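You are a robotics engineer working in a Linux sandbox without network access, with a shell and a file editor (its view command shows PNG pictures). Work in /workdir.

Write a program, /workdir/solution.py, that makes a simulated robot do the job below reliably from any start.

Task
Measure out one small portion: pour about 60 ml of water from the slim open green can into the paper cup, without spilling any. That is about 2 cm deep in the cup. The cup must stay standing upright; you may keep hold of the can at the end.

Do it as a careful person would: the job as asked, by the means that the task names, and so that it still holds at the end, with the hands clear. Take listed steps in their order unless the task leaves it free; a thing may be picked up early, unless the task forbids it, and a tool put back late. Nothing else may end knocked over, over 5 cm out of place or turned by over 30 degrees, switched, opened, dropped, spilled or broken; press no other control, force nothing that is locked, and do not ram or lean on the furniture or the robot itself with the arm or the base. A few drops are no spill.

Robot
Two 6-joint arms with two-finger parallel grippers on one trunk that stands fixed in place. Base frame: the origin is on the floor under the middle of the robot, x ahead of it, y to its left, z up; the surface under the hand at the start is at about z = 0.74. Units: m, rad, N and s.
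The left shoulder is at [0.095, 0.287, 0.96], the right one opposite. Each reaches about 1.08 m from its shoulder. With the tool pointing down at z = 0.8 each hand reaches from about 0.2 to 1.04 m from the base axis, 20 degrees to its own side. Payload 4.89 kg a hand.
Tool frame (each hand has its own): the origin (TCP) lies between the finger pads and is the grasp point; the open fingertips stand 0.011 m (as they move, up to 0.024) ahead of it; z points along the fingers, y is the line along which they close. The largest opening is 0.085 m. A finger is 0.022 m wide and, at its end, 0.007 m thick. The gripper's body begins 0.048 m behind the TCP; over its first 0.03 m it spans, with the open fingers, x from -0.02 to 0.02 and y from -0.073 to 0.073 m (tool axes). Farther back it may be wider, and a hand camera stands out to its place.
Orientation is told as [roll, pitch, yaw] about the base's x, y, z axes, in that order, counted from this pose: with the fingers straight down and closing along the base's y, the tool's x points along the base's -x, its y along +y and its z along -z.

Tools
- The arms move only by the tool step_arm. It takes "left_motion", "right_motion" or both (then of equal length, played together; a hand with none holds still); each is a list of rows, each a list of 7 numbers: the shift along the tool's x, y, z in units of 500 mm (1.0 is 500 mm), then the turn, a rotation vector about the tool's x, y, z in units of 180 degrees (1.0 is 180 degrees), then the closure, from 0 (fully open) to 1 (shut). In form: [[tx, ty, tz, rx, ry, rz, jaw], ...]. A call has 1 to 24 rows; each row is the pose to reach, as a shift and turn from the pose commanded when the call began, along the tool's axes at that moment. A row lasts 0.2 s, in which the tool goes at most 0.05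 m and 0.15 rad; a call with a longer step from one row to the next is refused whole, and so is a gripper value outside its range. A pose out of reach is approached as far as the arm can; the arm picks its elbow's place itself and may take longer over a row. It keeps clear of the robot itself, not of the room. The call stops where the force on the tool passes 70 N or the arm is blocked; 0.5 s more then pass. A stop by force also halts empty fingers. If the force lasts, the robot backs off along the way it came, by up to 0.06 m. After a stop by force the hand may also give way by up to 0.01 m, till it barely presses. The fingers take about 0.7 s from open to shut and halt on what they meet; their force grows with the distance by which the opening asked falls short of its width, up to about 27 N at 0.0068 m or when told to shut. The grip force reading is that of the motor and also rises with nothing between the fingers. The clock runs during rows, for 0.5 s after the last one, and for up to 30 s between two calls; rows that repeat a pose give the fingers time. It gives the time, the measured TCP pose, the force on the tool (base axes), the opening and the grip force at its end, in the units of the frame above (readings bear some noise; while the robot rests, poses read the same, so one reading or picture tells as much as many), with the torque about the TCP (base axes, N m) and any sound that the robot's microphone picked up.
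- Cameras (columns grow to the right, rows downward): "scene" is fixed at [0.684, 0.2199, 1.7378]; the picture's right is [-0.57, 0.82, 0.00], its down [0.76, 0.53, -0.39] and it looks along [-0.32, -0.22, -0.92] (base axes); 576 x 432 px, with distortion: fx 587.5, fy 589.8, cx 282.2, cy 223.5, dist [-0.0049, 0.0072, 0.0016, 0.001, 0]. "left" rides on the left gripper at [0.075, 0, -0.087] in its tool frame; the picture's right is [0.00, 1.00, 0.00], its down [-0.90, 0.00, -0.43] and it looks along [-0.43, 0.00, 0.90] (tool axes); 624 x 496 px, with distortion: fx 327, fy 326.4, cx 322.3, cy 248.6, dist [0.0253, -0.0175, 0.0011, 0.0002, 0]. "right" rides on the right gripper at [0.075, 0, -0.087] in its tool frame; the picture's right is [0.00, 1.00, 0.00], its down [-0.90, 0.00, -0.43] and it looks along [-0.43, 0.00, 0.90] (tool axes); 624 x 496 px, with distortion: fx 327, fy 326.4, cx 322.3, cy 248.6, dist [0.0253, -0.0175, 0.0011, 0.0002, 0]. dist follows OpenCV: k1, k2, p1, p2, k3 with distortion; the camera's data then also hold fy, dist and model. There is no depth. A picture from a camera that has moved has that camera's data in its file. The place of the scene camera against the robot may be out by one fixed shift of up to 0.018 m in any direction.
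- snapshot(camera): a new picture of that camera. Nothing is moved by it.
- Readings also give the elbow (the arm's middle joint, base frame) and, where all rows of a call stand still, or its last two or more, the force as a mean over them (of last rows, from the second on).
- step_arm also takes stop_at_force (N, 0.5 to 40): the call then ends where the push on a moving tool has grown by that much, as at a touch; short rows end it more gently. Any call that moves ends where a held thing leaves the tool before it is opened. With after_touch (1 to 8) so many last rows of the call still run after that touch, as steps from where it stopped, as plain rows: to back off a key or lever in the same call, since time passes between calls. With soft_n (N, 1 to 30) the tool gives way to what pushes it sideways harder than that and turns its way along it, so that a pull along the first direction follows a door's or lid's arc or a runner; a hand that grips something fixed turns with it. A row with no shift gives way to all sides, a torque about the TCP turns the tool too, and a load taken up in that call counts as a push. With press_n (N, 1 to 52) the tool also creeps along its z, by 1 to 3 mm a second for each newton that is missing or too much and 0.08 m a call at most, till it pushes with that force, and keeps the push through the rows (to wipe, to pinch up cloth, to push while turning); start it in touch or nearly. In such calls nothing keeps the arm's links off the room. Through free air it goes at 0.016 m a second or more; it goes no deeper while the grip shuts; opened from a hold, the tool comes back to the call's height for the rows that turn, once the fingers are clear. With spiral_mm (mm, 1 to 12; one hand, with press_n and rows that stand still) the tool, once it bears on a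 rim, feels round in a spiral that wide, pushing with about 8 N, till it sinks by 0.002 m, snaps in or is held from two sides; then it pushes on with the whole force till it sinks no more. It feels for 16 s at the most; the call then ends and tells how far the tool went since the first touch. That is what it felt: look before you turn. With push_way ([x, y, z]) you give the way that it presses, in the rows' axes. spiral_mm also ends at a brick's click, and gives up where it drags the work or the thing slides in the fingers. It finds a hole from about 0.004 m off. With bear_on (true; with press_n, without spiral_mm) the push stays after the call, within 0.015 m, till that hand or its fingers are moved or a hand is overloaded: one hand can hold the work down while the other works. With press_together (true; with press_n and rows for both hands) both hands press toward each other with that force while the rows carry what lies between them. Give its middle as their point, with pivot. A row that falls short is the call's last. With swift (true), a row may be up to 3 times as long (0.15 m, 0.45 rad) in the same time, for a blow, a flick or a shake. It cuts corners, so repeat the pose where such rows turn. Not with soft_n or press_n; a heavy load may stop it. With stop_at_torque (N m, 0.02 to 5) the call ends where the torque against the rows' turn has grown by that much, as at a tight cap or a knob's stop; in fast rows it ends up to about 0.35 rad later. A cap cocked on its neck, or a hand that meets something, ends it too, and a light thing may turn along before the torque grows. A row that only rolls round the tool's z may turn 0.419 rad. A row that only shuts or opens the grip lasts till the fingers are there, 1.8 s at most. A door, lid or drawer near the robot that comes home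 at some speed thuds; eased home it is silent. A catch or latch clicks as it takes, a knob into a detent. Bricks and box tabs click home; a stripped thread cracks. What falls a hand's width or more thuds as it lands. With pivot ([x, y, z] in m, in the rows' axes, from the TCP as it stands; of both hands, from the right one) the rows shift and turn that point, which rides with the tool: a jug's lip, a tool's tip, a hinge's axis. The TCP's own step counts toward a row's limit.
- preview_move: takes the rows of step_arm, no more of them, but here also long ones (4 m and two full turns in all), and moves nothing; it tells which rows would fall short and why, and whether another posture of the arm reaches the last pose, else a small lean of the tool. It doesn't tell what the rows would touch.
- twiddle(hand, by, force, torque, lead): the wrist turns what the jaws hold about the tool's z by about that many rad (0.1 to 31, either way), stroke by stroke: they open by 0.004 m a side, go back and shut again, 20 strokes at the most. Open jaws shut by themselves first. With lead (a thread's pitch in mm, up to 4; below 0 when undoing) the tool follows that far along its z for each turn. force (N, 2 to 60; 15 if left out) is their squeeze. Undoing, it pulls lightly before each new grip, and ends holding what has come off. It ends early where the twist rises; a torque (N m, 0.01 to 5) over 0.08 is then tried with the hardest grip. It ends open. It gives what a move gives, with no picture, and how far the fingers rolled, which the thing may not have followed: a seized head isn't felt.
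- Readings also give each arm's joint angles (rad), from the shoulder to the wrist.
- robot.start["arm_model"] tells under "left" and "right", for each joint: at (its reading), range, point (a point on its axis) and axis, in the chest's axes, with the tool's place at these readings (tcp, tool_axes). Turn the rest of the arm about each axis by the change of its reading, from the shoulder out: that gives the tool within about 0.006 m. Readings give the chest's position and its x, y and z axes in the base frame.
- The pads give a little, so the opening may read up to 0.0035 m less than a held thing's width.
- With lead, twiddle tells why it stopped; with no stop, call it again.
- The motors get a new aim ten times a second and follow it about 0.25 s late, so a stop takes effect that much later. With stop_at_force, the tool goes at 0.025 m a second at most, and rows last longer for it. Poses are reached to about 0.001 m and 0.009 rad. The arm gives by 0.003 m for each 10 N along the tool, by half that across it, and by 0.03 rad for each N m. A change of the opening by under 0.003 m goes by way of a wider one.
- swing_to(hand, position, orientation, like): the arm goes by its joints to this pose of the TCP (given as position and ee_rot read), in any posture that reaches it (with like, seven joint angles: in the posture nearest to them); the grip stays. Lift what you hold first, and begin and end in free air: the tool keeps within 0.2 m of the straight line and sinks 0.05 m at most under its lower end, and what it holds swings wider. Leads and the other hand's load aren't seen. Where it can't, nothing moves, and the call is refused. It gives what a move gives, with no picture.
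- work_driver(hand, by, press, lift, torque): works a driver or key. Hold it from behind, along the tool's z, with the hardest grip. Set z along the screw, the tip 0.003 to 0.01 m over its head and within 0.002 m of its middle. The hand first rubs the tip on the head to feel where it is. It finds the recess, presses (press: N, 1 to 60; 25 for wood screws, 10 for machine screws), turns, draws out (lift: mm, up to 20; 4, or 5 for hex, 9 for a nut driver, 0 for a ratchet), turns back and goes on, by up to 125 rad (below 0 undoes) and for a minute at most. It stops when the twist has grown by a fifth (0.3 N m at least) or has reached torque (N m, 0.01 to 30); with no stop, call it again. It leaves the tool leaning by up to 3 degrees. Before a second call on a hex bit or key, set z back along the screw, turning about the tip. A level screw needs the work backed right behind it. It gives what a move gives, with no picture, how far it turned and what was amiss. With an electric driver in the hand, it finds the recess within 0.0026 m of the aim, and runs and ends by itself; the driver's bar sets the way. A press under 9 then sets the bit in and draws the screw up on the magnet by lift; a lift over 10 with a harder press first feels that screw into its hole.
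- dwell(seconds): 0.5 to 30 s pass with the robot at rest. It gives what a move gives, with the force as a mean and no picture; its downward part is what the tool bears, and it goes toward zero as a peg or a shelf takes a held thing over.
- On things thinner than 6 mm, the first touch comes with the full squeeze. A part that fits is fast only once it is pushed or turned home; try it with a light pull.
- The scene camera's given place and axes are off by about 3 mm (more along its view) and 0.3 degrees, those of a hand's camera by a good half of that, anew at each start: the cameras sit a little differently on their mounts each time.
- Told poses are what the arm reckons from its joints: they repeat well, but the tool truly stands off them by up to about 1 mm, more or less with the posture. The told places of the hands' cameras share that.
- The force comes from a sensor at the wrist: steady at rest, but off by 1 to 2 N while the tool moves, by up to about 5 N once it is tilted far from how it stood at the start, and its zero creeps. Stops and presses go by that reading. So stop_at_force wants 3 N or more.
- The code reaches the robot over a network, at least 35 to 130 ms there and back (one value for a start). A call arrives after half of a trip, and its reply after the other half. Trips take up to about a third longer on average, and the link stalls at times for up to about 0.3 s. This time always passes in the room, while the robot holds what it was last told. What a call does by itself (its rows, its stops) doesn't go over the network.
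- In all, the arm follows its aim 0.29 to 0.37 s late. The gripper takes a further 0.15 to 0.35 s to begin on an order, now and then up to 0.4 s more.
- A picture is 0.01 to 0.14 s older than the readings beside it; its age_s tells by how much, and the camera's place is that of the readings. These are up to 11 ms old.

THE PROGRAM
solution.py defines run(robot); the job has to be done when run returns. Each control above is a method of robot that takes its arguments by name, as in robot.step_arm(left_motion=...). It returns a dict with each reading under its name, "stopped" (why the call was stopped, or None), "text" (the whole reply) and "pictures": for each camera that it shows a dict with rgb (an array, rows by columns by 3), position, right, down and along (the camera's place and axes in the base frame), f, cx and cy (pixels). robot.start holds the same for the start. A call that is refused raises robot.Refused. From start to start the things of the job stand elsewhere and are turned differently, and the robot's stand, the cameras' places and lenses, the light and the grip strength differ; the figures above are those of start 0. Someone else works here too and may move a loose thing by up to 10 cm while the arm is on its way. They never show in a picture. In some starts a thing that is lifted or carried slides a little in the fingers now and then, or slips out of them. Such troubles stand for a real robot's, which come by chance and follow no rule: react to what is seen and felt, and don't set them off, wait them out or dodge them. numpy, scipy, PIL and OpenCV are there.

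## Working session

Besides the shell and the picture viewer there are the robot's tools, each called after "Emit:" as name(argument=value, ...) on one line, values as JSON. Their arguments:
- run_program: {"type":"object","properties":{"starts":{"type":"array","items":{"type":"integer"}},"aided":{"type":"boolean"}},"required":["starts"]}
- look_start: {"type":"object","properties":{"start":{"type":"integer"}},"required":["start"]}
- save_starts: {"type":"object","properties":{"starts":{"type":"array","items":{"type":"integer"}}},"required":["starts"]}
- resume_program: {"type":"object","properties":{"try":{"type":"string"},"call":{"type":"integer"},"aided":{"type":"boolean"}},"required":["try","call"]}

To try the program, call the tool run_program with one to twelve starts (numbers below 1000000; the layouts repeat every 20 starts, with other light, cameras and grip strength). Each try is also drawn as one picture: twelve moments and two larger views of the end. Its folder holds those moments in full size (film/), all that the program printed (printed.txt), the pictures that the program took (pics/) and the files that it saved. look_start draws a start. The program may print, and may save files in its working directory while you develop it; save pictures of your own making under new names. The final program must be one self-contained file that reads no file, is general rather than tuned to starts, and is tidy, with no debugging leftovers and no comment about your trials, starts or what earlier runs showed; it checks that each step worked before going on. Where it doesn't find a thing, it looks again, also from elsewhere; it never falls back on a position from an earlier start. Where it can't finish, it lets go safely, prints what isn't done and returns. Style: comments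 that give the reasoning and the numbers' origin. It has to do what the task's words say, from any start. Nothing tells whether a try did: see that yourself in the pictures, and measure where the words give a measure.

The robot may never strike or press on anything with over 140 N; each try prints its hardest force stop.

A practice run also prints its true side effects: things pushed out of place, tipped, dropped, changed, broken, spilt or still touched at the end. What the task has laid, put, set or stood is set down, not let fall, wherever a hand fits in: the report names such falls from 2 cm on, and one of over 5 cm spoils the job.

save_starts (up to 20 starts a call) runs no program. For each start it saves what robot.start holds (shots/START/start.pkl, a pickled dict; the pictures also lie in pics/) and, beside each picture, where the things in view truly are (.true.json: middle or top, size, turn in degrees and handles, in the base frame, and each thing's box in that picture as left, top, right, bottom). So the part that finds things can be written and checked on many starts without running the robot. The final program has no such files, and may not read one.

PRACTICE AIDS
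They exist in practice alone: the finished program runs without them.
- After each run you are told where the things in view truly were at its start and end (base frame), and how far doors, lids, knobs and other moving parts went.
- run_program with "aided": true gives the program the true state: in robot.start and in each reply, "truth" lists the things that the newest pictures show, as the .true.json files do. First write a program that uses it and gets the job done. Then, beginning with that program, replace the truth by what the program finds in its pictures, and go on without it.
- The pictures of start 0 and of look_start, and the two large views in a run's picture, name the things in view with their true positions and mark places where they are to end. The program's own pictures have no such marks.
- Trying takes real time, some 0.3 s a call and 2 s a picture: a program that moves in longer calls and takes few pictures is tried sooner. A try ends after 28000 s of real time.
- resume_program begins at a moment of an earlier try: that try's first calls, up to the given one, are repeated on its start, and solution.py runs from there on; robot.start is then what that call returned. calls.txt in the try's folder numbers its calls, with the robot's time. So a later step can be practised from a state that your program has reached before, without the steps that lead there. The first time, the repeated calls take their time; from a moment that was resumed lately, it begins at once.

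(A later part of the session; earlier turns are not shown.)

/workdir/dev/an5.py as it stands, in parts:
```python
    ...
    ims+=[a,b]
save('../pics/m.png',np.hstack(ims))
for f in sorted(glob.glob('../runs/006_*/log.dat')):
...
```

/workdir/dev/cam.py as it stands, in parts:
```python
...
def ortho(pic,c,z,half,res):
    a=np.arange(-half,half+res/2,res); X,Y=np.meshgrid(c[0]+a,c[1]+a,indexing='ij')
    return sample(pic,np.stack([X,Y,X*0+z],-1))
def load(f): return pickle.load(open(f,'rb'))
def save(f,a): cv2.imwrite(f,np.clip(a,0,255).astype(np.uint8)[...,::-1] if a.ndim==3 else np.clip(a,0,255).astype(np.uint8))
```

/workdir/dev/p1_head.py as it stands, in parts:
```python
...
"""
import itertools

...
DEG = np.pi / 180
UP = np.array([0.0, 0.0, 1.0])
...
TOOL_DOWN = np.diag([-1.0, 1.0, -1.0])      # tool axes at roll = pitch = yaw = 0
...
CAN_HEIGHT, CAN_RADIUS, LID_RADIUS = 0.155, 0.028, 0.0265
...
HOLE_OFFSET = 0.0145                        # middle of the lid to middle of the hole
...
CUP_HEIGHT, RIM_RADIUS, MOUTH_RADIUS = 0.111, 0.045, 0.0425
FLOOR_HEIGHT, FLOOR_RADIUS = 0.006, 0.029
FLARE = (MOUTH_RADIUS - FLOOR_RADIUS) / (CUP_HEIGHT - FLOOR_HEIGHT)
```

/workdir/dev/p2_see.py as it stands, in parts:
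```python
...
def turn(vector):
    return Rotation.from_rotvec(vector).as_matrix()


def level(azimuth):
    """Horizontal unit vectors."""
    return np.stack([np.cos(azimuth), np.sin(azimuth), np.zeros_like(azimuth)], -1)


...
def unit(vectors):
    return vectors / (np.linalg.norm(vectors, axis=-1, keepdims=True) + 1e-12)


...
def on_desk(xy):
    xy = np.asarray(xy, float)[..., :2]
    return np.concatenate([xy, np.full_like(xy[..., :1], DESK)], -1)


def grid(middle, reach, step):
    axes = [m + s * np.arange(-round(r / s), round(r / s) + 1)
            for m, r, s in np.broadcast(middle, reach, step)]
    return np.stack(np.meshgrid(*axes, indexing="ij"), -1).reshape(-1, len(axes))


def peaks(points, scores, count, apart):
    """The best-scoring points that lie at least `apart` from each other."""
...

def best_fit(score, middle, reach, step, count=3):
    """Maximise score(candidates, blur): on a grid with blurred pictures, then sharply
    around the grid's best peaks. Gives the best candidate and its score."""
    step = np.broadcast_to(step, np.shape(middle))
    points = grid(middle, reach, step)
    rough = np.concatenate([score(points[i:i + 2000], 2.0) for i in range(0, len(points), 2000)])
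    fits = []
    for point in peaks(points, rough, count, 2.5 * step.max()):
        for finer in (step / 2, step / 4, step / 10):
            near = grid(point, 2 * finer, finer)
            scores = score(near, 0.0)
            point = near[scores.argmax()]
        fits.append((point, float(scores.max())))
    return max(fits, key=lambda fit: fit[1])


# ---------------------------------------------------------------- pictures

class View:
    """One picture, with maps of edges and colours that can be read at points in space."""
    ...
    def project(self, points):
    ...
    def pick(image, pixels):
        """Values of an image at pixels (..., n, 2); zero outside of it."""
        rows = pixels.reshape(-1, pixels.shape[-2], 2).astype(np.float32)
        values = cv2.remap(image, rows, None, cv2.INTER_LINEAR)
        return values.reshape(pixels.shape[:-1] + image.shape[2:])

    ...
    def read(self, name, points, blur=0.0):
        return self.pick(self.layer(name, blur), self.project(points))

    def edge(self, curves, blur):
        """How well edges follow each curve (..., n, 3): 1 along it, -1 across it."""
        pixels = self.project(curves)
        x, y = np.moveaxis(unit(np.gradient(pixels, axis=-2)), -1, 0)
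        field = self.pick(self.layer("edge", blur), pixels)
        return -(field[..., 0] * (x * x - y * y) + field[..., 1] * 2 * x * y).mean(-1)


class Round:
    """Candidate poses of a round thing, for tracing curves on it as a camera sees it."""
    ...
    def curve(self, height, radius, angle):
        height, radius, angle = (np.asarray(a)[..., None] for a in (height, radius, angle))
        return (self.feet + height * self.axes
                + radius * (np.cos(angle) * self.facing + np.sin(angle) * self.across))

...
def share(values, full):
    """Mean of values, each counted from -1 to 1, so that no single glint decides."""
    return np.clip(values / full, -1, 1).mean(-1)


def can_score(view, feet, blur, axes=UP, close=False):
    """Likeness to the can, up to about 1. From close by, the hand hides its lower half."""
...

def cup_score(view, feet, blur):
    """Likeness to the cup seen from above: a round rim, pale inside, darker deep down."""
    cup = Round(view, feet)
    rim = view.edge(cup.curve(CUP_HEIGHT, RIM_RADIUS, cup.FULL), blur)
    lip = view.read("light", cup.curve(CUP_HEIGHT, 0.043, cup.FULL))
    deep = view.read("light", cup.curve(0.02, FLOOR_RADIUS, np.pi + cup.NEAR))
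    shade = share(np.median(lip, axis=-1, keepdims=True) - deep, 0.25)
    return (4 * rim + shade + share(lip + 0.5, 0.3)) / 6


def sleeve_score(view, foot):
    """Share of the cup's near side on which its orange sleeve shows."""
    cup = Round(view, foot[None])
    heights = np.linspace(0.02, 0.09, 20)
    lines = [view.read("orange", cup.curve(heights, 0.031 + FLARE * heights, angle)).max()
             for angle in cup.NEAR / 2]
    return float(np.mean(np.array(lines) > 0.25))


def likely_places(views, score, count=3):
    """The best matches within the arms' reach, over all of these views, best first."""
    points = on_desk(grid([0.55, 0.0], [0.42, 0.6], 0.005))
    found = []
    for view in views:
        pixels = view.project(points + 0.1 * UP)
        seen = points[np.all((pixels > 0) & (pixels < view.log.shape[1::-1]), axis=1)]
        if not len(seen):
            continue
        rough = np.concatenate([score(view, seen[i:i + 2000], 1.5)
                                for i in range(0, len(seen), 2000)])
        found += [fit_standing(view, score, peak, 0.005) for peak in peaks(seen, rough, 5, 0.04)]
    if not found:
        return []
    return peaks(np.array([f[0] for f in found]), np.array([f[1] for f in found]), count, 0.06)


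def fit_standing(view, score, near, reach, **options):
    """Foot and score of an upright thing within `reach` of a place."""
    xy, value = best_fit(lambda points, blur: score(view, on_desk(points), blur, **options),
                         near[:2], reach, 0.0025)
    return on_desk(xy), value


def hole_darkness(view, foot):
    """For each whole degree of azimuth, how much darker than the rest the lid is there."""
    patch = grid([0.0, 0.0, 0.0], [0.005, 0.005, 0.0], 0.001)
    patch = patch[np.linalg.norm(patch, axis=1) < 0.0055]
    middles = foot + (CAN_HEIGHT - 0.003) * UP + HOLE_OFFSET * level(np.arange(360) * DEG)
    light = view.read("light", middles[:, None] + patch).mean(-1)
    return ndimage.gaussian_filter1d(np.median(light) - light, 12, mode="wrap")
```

```bash
cd /workdir/dev; cat > t_fine.py <<'E'
exec(open('p1_head.py').read()+open('p2_see.py').read())
import pickle,json,time,sys,glob
np.set_printoptions(precision=0,suppress=True,linewidth=200)
def L(r,k): return pickle.load(open(glob.glob(f'{r}/*_{k}.pkl')[0],'rb'))
for r in sorted(glob.glob('../runs/00[56]_*')):
    out=r[8:].ljust(11)
    for k in ('lid1','lid2','pre','in'):
        d=L(r,k+'_right'); v=View(d['pic']); c=on_desk(d['T']['open slim can']['centre'])
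        p,s=fit_standing(v,can_score,c+.004,.02,close=k=='in'); e=turn(-UP*37*DEG)@(p-c)*1e3
        out+=' | %s %2.0f %2.0f %.2f'%(k,e[0],e[1],s)
        if 'lid' in k: h=hole_darkness(v,p); out+=' h%d %.1f'%(h.argmax(),h.max())
    for k in ('cup','60','85'):
        d=L(r,k+'_left'); v=View(d['pic']); c=on_desk(d['T']['paper cup']['centre'])
        p,s=fit_standing(v,cup_score,c+.004,.03); e=turn(-UP*37*DEG)@(p-c)*1e3
        out+=' | %4.1f %4.1f %.2f'%(e[0],e[1],s)
    print(out,'sl %.1f'%sleeve_score(v,p))
E
cat > t_hand.py <<'E'
exec(open('p1_head.py').read()+open('p2_see.py').read())
import pickle,json,time,sys,glob
def pose(d): s=d['state']; return np.array(s['right_position']),Rotation.from_euler('xyz',s['right_ee_rot']).as_matrix()@TOOL_DOWN
for r in sorted(glob.glob('../runs/00[56]_*')):
    out=r[8:].ljust(11); t0=time.time()
    for k in ('grip','lift2','carry','tilt','81','end'):
        d=pickle.load(open(glob.glob(f'{r}/*_{k}_right.pkl')[0],'rb')); v=View(d['pic']); p,R=pose(d)
        def placed(x):
            top=x[:,:3]; ax=unit(top-np.stack([0*x[:,0],x[:,1],x[:,3]],-1)); return p+(top-CAN_HEIGHT*ax)@R.T, ax@R.T
        def sc(x,blur):
            f,a=placed(x); return can_score(v,f,blur,a,True)-.03*(x[:,3]/.01)**2
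        x,s=best_fit(sc,[.06,0,-.005,0],[.025,.002,.02,0],[.001,.002,.002,.006])
        f,a=placed(x[None]); e=R.T@(f[0]+a[0]*.0775-d['T']['open slim can']['centre'])*1e3
        out+=' | %2.0f %3.0f %2.0f e %2.0f %2.0f %.2f'%(*(x[[0,2,3]]*1e3),e[0],e[2],s)
    print(out,'%.1f'%((time.time()-t0)/6))
E
python3 t_fine.py > /tmp/a & python3 t_hand.py > /tmp/b; wait; cat /tmp/a /tmp/b
```

```text
005_start1  | lid1  1 -0 0.47 h138 1.7 | lid2  0 -0 0.56 h140 1.4 | pre  1 -0 0.61 | in  3  2 0.47 | -1.4 -1.8 0.81 | -2.9 -3.8 0.75 | -1.5 -1.7 0.76 sl 1.0
005_start14 | lid1  1  1 0.45 h134 1.8 | lid2  0  1 0.54 h136 1.4 | pre  1 -0 0.61 | in  6 -1 0.40 | -1.0  0.3 0.69 | -1.0 -0.2 0.77 | -1.0 -0.2 0.70 sl 1.0
006_start1  | lid1  1 -0 0.49 h138 1.7 | lid2  0 -0 0.55 h138 1.4 | pre  1 -0 0.59 | in  4  0 0.47 | -1.4 -1.8 0.78 | -1.3 -1.7 0.75 | -2.0 -1.6 0.67 sl 1.0
006_start10 | lid1 -0  1 0.43 h135 1.6 | lid2 -2  1 0.56 h135 1.4 | pre -2 -0 0.58 | in  2  2 0.42 | -0.6  0.5 0.77 | -0.4  0.7 0.80 | -0.5  0.4 0.67 sl 1.0
006_start11 | lid1 -1  1 0.47 h140 1.6 | lid2 -2  1 0.54 h138 1.6 | pre -2  0 0.71 | in -0 -0 0.66 |  1.7  0.1 0.75 |  0.8  1.3 0.79 |  0.9  1.2 0.69 sl 1.0
006_start12 | lid1  0  3 0.47 h140 1.7 | lid2 -1  2 0.55 h140 1.4 | pre -1  1 0.66 | in -1  1 0.61 |  1.5 -3.6 0.80 |  0.8 -3.5 0.83 |  0.6 -3.3 0.78 sl 1.0
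006_start15 | lid1  3 -0 0.46 h137 1.8 | lid2  3 -0 0.58 h140 1.5 | pre  3 -1 0.71 | in  3 -0 0.68 |  0.0 -2.1 0.76 | -1.0 -2.1 0.72 | -0.1 -2.0 0.68 sl 1.0
006_start2  | lid1 -2 -0 0.47 h141 1.7 | lid2 -2 -1 0.57 h140 1.4 | pre -3 -1 0.76 | in -2 -1 0.66 | -0.9  0.5 0.69 | -0.6  0.8 0.83 | -0.6  0.8 0.79 sl 1.0
006_start3  | lid1 -0  2 0.44 h139 1.7 | lid2 -1  1 0.56 h140 1.3 | pre -2  1 0.71 | in -2  1 0.57 | -0.8 -2.9 0.79 | -0.6 -2.7 0.76 | -0.9 -5.6 0.63 sl 1.0
006_start4  | lid1  1  2 0.50 h138 1.6 | lid2 -0  1 0.55 h140 0.8 | pre -1  2 0.60 | in  1  1 0.48 | -2.5 -3.3 0.75 | -2.8 -3.5 0.82 | -2.6 -2.8 0.68 sl 1.0
006_start5  | lid1  1  3 0.43 h139 1.7 | lid2  0  2 0.57 h142 1.1 | pre -1  3 0.59 | in  1  3 0.47 | -0.8 -1.4 0.81 | -1.0 -1.3 0.77 | -0.6 -1.2 0.69 sl 1.0
006_start6  | lid1  1 -0 0.48 h139 1.7 | lid2  1 -0 0.55 h139 1.3 | pre  1 -0 0.70 | in  0 -0 0.52 | -0.7 -3.8 0.73 | -1.0 -1.3 0.76 | -0.5 -0.6 0.66 sl 0.9
006_start8  | lid1  2  1 0.50 h141 1.7 | lid2  1  0 0.54 h140 1.3 | pre  1  0 0.72 | in  1 -0 0.68 | -0.1  0.4 0.66 |  0.0 -0.8 0.79 | -0.2 -0.6 0.66 sl 1.0
006_start9  | lid1  1  4 0.47 h140 1.7 | lid2 -1  3 0.55 h137 1.3 | pre -1  2 0.63 | in  1  3 0.49 |  2.5 -1.6 0.70 |  2.8 -1.3 0.80 |  2.5 -1.3 0.74 sl 1.0
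005_start1  | 76  -8 -2 e  1  2 0.65 | 45  18  5 e 46 -18 0.24 | 45  11 -2 e 47 -26 0.26 | 35  -3 -2 e 34 -8 0.16 | 37  17  0 e 42 -22 0.20 | 38  17  5 e 48 -20 0.21 0.2
005_start14 | 76 -11 -5 e  3 -2 0.66 | 76 -10 -2 e  2  1 0.70 | 76 -11 -4 e  2 -0 0.71 | 76 -11 -5 e  2 -2 0.62 | 76  -9 -2 e  3  1 0.60 | 76 -11 -4 e  2 -1 0.73 0.2
006_start1  | 75  -9 -2 e  2  0 0.68 | 75  -9 -2 e  1  1 0.70 | 70 -14 -5 e  1  0 0.68 | 70 -14 -4 e  0  2 0.70 | 70 -14 -5 e  1  1 0.60 | 70 -14 -5 e  1  1 0.67 0.2
006_start10 | 76 -11 -4 e  1 -1 0.59 | 76 -12 -5 e  1 -2 0.65 | 76 -11 -4 e  2 -0 0.72 | 76 -11 -4 e  2 -1 0.63 | 76 -11 -5 e  2 -1 0.59 | 76 -12 -5 e  2 -2 0.72 0.2
006_start11 | 74 -10 -3 e -1  1 0.68 | 74 -10 -3 e  0  1 0.70 | 73  -9 -2 e -0  2 0.70 | 74 -10 -4 e -0 -0 0.71 | 75 -10 -3 e  1 -0 0.66 | 73  -8 -2 e -0  2 0.69 0.2
006_start12 | 74  -7 -1 e -0  2 0.71 | 56  -2  2 e -1  1 0.68 | 51   3  1 e -5 -3 0.62 | 51   4  1 e -7 -4 0.65 | 57  -3  2 e  0  0 0.64 | 51   3  2 e -6 -3 0.62 0.2
006_start15 | 75  -5  2 e -0  5 0.70 | 75  -5  2 e  0  5 0.71 | 75  -4  3 e  0  7 0.70 | 75  -5  2 e  0  5 0.67 | 75  -5  2 e  0  6 0.68 | 73  -2 -2 e -2  1 0.67 0.2
006_start2  | 75 -12 -5 e -0 -1 0.68 | 50   3 -1 e -5 -7 0.62 | 50   3  1 e -7 -6 0.60 | 52  -0  0 e -4 -4 0.67 | 55  -3  1 e -1 -2 0.68 | 43   3 -3 e -10 -10 0.58 0.2
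006_start3  | 73 -10 -3 e -1  0 0.67 | 74 -10 -3 e -1  1 0.71 | 73  -9 -3 e -1  1 0.68 | 73  -9 -3 e -1  0 0.69 | 73  -9 -2 e -1  1 0.65 | 73 -10 -4 e -1 -0 0.68 0.2
006_start4  | 69  -1 -3 e -4 -1 0.63 | 73  -5  2 e -1  3 0.71 | 73  -4  2 e -1  5 0.67 | 68 -10 -1 e -1  4 0.72 | 69  -9 -1 e -0  3 0.67 | 68  -9 -2 e -1  3 0.69 0.2
006_start5  | 73  -6  1 e -1  3 0.71 | 73  -6  1 e -2  4 0.75 | 73  -5  2 e -2  5 0.71 | 73  -6  2 e -1  4 0.66 | 74  -7 -1 e -1  2 0.62 | 70  -1 -2 e -5  1 0.66 0.2
006_start6  | 74  -7  1 e -1  4 0.69 | 74  -6  2 e -0  5 0.71 | 74  -6  2 e -1  5 0.68 | 74  -7  1 e -0  5 0.65 | 74  -6  1 e  0  5 0.66 | 73  -5  1 e -1  4 0.67 0.2
006_start8  | 76  -7 -1 e  0  2 0.69 | 75  -6  1 e  0  4 0.72 | 75  -7  0 e -0  3 0.74 | 75  -7  0 e -1  3 0.68 | 75  -7 -1 e -0  2 0.66 | 75  -6 -2 e -0  1 0.74 0.2
006_start9  | 75 -10 -4 e  0 -1 0.67 | 75 -10 -2 e  1  0 0.70 | 75 -11 -3 e  1 -1 0.70 | 69 -13 -3 e  2  1 0.64 | 66 -16 -6 e  2 -1 0.58 | 63   0 -7 e  4 -4 0.45 0.2
```

```bash
cd /workdir/dev; cat > an6.py <<'E'
exec(open('p1_head.py').read()+open('p2_see.py').read())
import pickle,glob,cam
def L(r,k): return pickle.load(open(glob.glob(f'../runs/006_start{r}/*_{k}.pkl')[0],'rb'))
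a=[];b=[]
for r,k in ((2,'lid1'),(2,'lid2'),(4,'lid1'),(4,'lid2')):
    d=L(r,k+'_right'); v=View(d['pic']); p,s=fit_standing(v,can_score,on_desk(d['T']['open slim can']['centre']),.01)
    o=np.ascontiguousarray(cam.ortho(d['pic'],p,.895,.036,.0002)); cv2.line(o,(180,180),(180+120,180-90),(255,0,0)); cv2.circle(o,(180,180),132,(255,0,0)); a.append(o)
for r,k in ((3,'85'),(6,'cup'),(8,'85'),(2,'cup')):
    d=L(r,k+'_left'); v=View(d['pic']); p,s=fit_standing(v,cup_score,on_desk(d['T']['paper cup']['centre']),.01)
    o=np.ascontiguousarray(cam.ortho(d['pic'],p,.851,.054,.0003))
    for t in np.arange(0,6.28,.1): cv2.circle(o,(int(180+150*np.cos(t)),int(180+150*np.sin(t))),1,(255,0,0),-1)
    b.append(o)
cam.save('../pics/m.png',np.vstack([np.hstack(a),np.hstack(b)]))
rs=np.arange(.040,.0476,.0005);S=[]
for r in (1,2,3,4,5,6,8,9,10,11,12,15):
    d=L(r,'60_left'); v=View(d['pic']); p,s=fit_standing(v,cup_score,on_desk(d['T']['paper cup']['centre']),.01); c=Round(v,p[None])
    S.append([[v.edge(c.curve(CUP_HEIGHT,x,o+np.linspace(-.6,.6,20)),0)[0] for x in rs] for o in (0,1.57,3.14,4.71)])
np.set_printoptions(precision=2);print(rs*1e3);print(np.mean(S,0))
E
python3 an6.py
```

```text
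[40.  40.5 41.  41.5 42.  42.5 43.  43.5 44.  44.5 45.  45.5 46.  46.5 47.  47.5]
[[-0.21 -0.05  0.31  0.67  0.84  0.87  0.82  0.66  0.49  0.63  0.79  0.79  0.7   0.61  0.6   0.64]
 [ 0.63  0.65  0.61  0.53  0.44  0.4   0.36  0.38  0.45  0.59  0.74  0.78  0.68  0.46  0.27  0.17]
 [ 0.24  0.27  0.32  0.37  0.44  0.49  0.47  0.44  0.45  0.49  0.53  0.55  0.55  0.54  0.51  0.45]
 [ 0.28  0.26  0.26  0.26  0.27  0.3   0.32  0.32  0.37  0.51  0.65  0.7   0.65  0.49  0.29  0.13]]
```

View /workdir/pics/m.png

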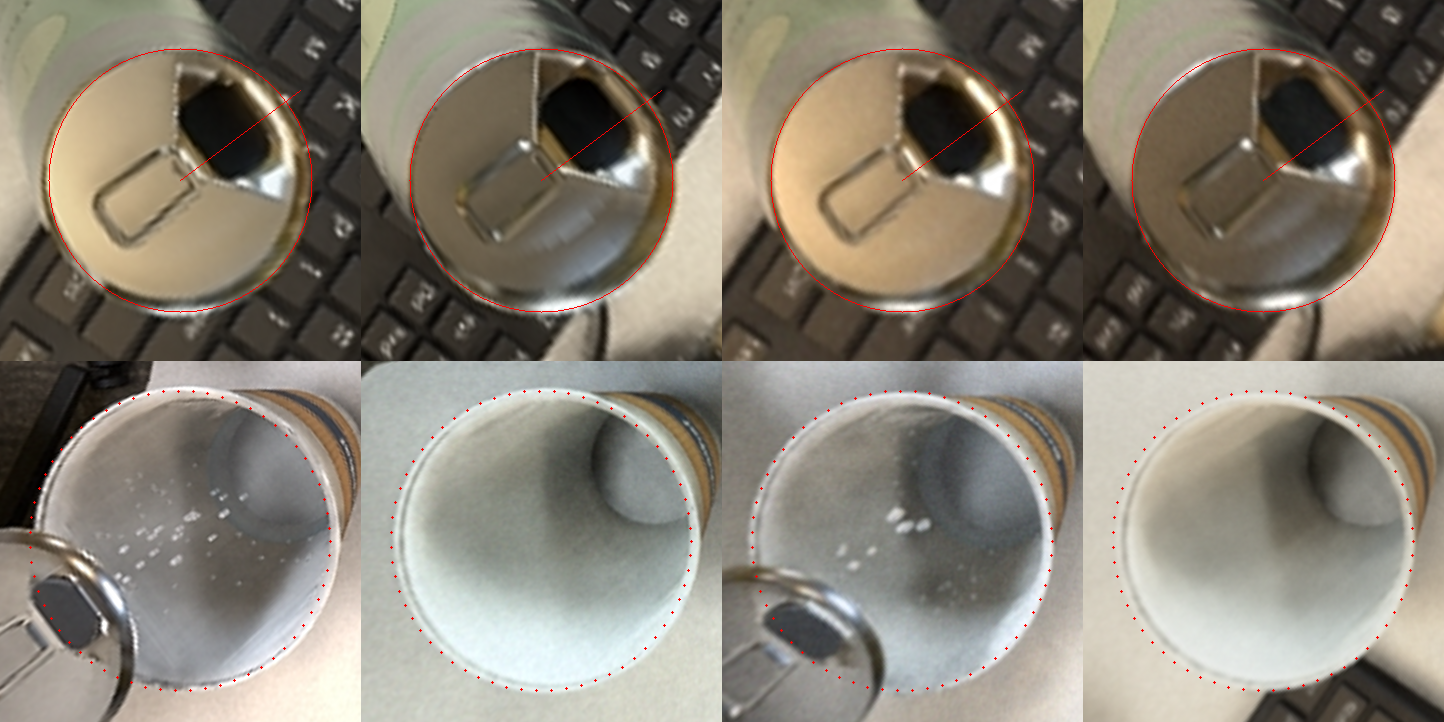

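```bash
cd /workdir/dev; python3 - <<'E'
s=open('p2_see.py').read()
a=s.index('def best_fit'); b=s.index('# ---------------------------------------------------------------- pictures')
s=s[:a]+'''def in_batches(score, points, blur):
    return np.concatenate([score(points[i:i + 2000], blur) for i in range(0, len(points), 2000)])


def best_fit(score, middle, reach, step, count=3):
    """Maximise score(candidates, blur): on a grid with blurred pictures, then sharply
    uphill from the grid's best peaks. Gives the best candidate and its score."""
    step = np.broadcast_to(step, np.shape(middle))
    points = grid(middle, reach, step)
    fits = []
    for point in peaks(points / step, in_batches(score, points, 2.0), count, 2.5):
        point = point * step
        for finer in (step / 2, step / 4, step / 10):
            for _ in range(6):
                near = grid(point, 2 * finer, finer)
                scores = score(near, 0.0)
                if scores.max() <= scores[len(near) // 2]:
                    break
                point = near[scores.argmax()]
        fits.append((point, float(scores.max())))
    return max(fits, key=lambda fit: fit[1])


'''+s[b:]
s=s.replace('''        rough = np.concatenate([score(view, seen[i:i + 2000], 1.5)
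                                for i in range(0, len(seen), 2000)])
''','''        rough = in_batches(functools.partial(score, view), seen, 1.5)
''')
a=s.index('def cup_score'); b=s.index('def sleeve_score')
s=s[:a]+'''def cup_score(view, feet, blur, close=False):
    """Likeness to the cup seen from above: a round rim, pale inside, darker deep down."""
    cup = Round(view, feet)

    def light(radius, angles):
        return view.read("light", cup.curve(CUP_HEIGHT, radius, angles))

    rim = view.edge(cup.curve(CUP_HEIGHT, RIM_RADIUS, cup.FULL), blur)
    if close:
        # The rolled rim then shows two edges 3 mm apart; the white ridge between them on
        # the near side tells which is which.
        ridge = light(0.044, cup.NEAR) - np.maximum(light(0.041, cup.NEAR), light(0.047, cup.NEAR))
        rim = (3 * rim + share(ridge, 0.3)) / 4
    inside = light(MOUTH_RADIUS, cup.FULL)
    deep = view.read("light", cup.curve(0.02, FLOOR_RADIUS, np.pi + cup.NEAR))
    shade = share(np.median(inside, axis=-1, keepdims=True) - deep, 0.25)
    return (4 * rim + shade + share(inside + 0.5, 0.3)) / 6


'''+s[b:]
a=s.index('def hole_darkness')
s=s[:a]+'''def hole_darkness(view, foot):
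    """For each whole degree of azimuth, the share of black in a hole-sized patch of the lid."""
    patch = grid([0.0, 0.0, 0.0], [0.009, 0.009, 0.0], 0.001)
    patch = patch[np.linalg.norm(patch, axis=1) < 0.009]
    lid = foot + (CAN_HEIGHT - 0.004) * UP      # the lid lies 4 mm under the rim
    light = view.read("light", lid + HOLE_OFFSET * level(np.arange(360) * DEG)[:, None] + patch)
    darkest, metal = np.percentile(light, [3, 60])
    black = light < min(darkest + 0.25 * (metal - darkest), metal - 0.25)
    return ndimage.gaussian_filter1d(black.mean(-1), 10, mode="wrap")


# ---------------------------------------------------------------- water in the cup

DEPTHS = np.arange(-0.008, 0.046, 0.00025)


def volume_at(depth):
    radius = FLOOR_RADIUS + FLARE * depth
    return 1e6 * np.pi * depth * (FLOOR_RADIUS ** 2 + FLOOR_RADIUS * radius + radius ** 2) / 3


def far_wall(view, foot):
    """The inside of the cup's far wall, unrolled: DEPTHS by azimuth by log colour."""
    cup = Round(view, np.tile(foot, (len(DEPTHS), 1)))
    wall = cup.curve(FLOOR_HEIGHT + DEPTHS[:, None], FLOOR_RADIUS + FLARE * DEPTHS[:, None],
                     np.pi + np.arange(-50, 51) * DEG)
    return view.pick(view.log, view.project(wall))


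def floor_line(wall):
    """Where the empty cup's floor meets its wall: the true zero of DEPTHS."""
    slope = np.abs(ndimage.gaussian_filter(wall.mean(-1), (2, 3), order=(1, 0))).mean(1)
    return DEPTHS[np.argmax(slope * (np.abs(DEPTHS) < 0.004))]


def water_line(wall, dry_wall):
    """Depth and size of the sharpest step in tint: water makes the wall bluer. The median
    along the wall ignores drops, and the step ignores changes of exposure."""
    change = wall - dry_wall
    tint = np.median(change[..., 2] - change[..., 0], axis=1)
    width = 6                                   # rows; 1.5 mm of depth is about one pixel
    step = -ndimage.gaussian_filter1d(tint, width, order=1) * width * np.sqrt(2 * np.pi)
    return DEPTHS[step.argmax()], step.max()
'''
open('p2_see.py','w').write(s)
h=open('p1_head.py').read().replace('import itertools','import functools\nimport itertools');open('p1_head.py','w').write(h)
E
sed -i "s/c+.004,.03)/c+.004,.03,close=True)/" t_fine.py; sed -i "s/\[.001,.002,.002,.006\])/[.001,.002,.002,.006],6)/" t_hand.py
cat > t_level.py <<'E'
exec(open('p1_head.py').read()+open('p2_see.py').read())
import pickle,json,time,sys,glob
def L(r,k): return pickle.load(open(glob.glob(f'{r}/*_{k}.pkl')[0],'rb'))
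for r in sorted(glob.glob('../runs/00[56]_*'))[1:]:
    d=L(r,'cup_left'); v=View(d['pic']); p,s=fit_standing(v,cup_score,on_desk(d['T']['paper cup']['centre']),.01,close=True)
    dry=far_wall(v,p); out=r[8:].ljust(11)+' floor %4.1f %4.1f |'%(floor_line(dry)*1e3,floor_line(far_wall(View(L(r,'60_left')['pic']),p))*1e3)
    for k in ('60','76','79','80','81','82','83','84','85','end'):
        h,s=water_line(far_wall(View(L(r,k+'_left')['pic']),p),dry); out+=' %4.1f/%02.0f'%(h*1e3,s*100)
    print(out)
E
(python3 t_fine.py | sed 's/| pre.*| in [^|]*//'; python3 t_level.py) > /tmp/a & python3 t_hand.py > /tmp/b; wait; cat /tmp/a; grep -E "start(1|12|2|4|5|9) " /tmp/b
```

```text
005_start1  | lid1  1 -0 0.47 h132 0.7 | lid2  0 -0 0.56 h134 0.6 | -1.5 -1.7 0.78 | -1.8 -1.8 0.77 | -1.7 -1.6 0.79 sl 1.0
005_start14 | lid1  1  1 0.45 h128 0.7 | lid2  0  1 0.54 h131 0.6 | -1.0 -0.0 0.70 | -1.0 -0.2 0.78 | -1.0 -0.2 0.73 sl 1.0
006_start1  | lid1  1 -0 0.49 h133 0.7 | lid2  0 -0 0.55 h132 0.7 | -1.5 -1.7 0.77 | -1.5 -1.4 0.78 | -2.0 -1.6 0.72 sl 1.0
006_start10 | lid1 -0  1 0.43 h131 0.7 | lid2 -2  1 0.56 h129 0.7 | -0.4  0.7 0.79 | -0.3  0.9 0.83 | -0.4  0.7 0.72 sl 1.0
006_start11 | lid1 -1  1 0.47 h132 0.7 | lid2 -2  1 0.54 h133 0.6 |  0.5  1.2 0.75 |  0.6  1.4 0.82 |  1.0  1.5 0.74 sl 1.0
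006_start12 | lid1  0  3 0.47 h134 0.7 | lid2 -1  2 0.55 h136 0.6 |  1.4 -3.4 0.79 |  1.0 -3.3 0.84 |  0.6 -3.3 0.81 sl 1.0
006_start15 | lid1  3 -0 0.46 h133 0.7 | lid2  3 -0 0.58 h135 0.6 | -0.1 -2.0 0.77 | -0.8 -2.1 0.77 | -0.1 -2.0 0.73 sl 1.0
006_start2  | lid1 -2 -0 0.47 h133 0.7 | lid2 -2 -1 0.57 h134 0.6 | -0.9  0.5 0.70 | -0.6  0.8 0.83 | -0.4  0.7 0.80 sl 1.0
006_start3  | lid1 -0  2 0.44 h133 0.7 | lid2 -1  1 0.56 h135 0.6 | -0.6 -2.7 0.78 | -0.5 -2.5 0.79 | -0.8 -2.5 0.66 sl 1.0
006_start4  | lid1  1  2 0.50 h133 0.7 | lid2 -0  1 0.55 h134 0.7 | -2.5 -3.3 0.76 | -2.8 -3.5 0.83 | -2.6 -2.9 0.72 sl 1.0
006_start5  | lid1  1  3 0.43 h133 0.7 | lid2  0  2 0.57 h136 0.6 | -1.0 -1.3 0.79 | -1.1 -1.2 0.81 | -0.8 -1.1 0.74 sl 1.0
006_start6  | lid1  1 -0 0.48 h133 0.7 | lid2  1 -0 0.55 h134 0.6 | -0.2 -1.4 0.74 | -0.8 -1.4 0.80 | -0.4 -0.9 0.72 sl 1.0
006_start8  | lid1  2  1 0.50 h134 0.7 | lid2  1  0 0.54 h134 0.6 | -0.1 -0.9 0.70 |  0.0 -0.8 0.81 | -0.2 -0.6 0.72 sl 1.0
006_start9  | lid1  1  4 0.47 h133 0.7 | lid2 -1  3 0.55 h131 0.6 |  2.5 -1.3 0.70 |  2.9 -1.1 0.80 |  2.6 -1.2 0.75 sl 1.0
005_start14 floor -2.7 -2.0 | 39.3/02 26.3/01 41.0/01 -5.0/02  5.0/05  8.3/05 11.5/05 17.3/07 19.0/08 19.0/08
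006_start1  floor -0.5 -0.5 | 14.8/00 -3.2/01 -4.7/02  0.5/05  9.3/08 11.8/08 14.8/08 17.8/07 20.0/08 19.8/08
006_start10 floor -1.2 -1.5 | 10.5/01  9.8/01 10.0/01 -3.0/02  4.5/04  9.3/08 13.0/07 16.8/07 20.0/08 20.5/08
006_start11 floor -1.0 -1.2 |  1.8/00 -2.2/00 10.0/00 -5.7/03  0.0/04  8.0/05 11.5/05 17.5/07 19.8/07 19.5/07
006_start12 floor -0.7 -1.0 | 25.5/01  9.8/01  9.5/01  1.8/05  8.3/08 10.8/07 14.3/07 17.5/07 19.3/07 19.3/08
006_start15 floor -0.5 -0.5 |  4.5/01 -3.5/01  6.5/01  0.3/03  6.0/06  8.0/06 13.5/06 14.5/05 21.3/04 22.5/08
006_start2  floor -1.7 -1.7 | 36.3/01 34.8/01 33.0/01 -1.2/03  2.0/03  7.3/05 12.3/06 16.3/06 18.0/07 18.3/08
006_start3  floor -0.5 -0.5 |  0.5/01 -0.7/01 42.8/02 -2.2/02  1.8/03  7.8/05 11.5/08 17.0/07 20.8/08 20.8/08
006_start4  floor  0.0  0.3 | 34.3/01 15.8/00 10.8/01 41.5/01  6.3/04 10.5/05 14.8/06 18.3/06 21.8/07 21.5/07
006_start5  floor -0.7 -0.7 |  1.3/01 37.0/01 14.5/01 -3.7/04  4.5/04  9.0/05 13.3/06 16.0/08 22.5/08 22.8/08
006_start6  floor -0.7 -0.7 | 24.8/01  8.8/02 -6.2/01 -1.0/02  6.8/06  9.8/05 11.8/05 18.5/07 19.8/08 19.5/08
006_start8  floor -1.2 -1.5 | 20.5/02 20.0/01 21.0/01  2.3/06  1.5/03 10.8/04 12.3/04 15.5/05 20.5/07 20.5/08
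006_start9  floor -1.2 -1.5 | 43.3/01 43.3/01  8.8/01 -4.2/02  4.5/07  6.8/05 10.0/07 15.0/08 17.8/07 18.5/08
005_start1  | 76  -9 -2 e  1  1 0.66 | 33  16  6 e 35 -21 0.26 | 45  11 -2 e 47 -26 0.26 | 33  -1  2 e 32 -2 0.19 | 61  10  2 e 60 -7 0.24 | 35  21  8 e 47 -21 0.25 0.6
006_start1  | 75  -9 -2 e  2  0 0.68 | 76  -9 -2 e  1  1 0.70 | 70 -14 -5 e  1  0 0.68 | 70 -14 -4 e  0  2 0.70 | 70 -15 -6 e  1 -0 0.62 | 70 -14 -5 e  1  1 0.67 0.6
006_start12 | 74  -7 -1 e -0  2 0.71 | 56  -2  2 e -1  1 0.68 | 55  -2  2 e -1  0 0.67 | 57  -3  2 e -0  0 0.70 | 57  -3  2 e  0  0 0.64 | 56  -2  2 e -2 -0 0.67 0.5
006_start2  | 75 -12 -5 e -0 -2 0.68 | 56  -3  2 e  0 -2 0.70 | 56  -4  1 e -0 -3 0.70 | 55  -3  1 e -1 -2 0.72 | 55  -3  1 e -1 -2 0.68 | 53  -7 -2 e -0 -3 0.70 0.6
006_start4  | 72  -5  2 e -1  4 0.71 | 73  -5  2 e -1  4 0.71 | 73  -4  2 e -1  4 0.67 | 68 -10 -1 e -1  4 0.72 | 69 -10 -1 e -0  3 0.67 | 68  -9 -2 e -1  3 0.69 0.6
006_start5  | 73  -6  0 e -1  3 0.71 | 73  -6  1 e -2  4 0.75 | 73  -4  3 e -2  6 0.71 | 73  -5  2 e -1  4 0.67 | 74  -7 -1 e -1  2 0.62 | 73  -4  3 e -1  6 0.71 0.7
006_start9  | 75 -11 -4 e  1 -1 0.69 | 75 -10 -2 e  1  0 0.70 | 75 -11 -3 e  1 -1 0.70 | 70 -15 -5 e  2 -2 0.69 | 66 -17 -7 e  2 -2 0.62 | 59 -21 -10 e  1 -3 0.58 0.6
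```

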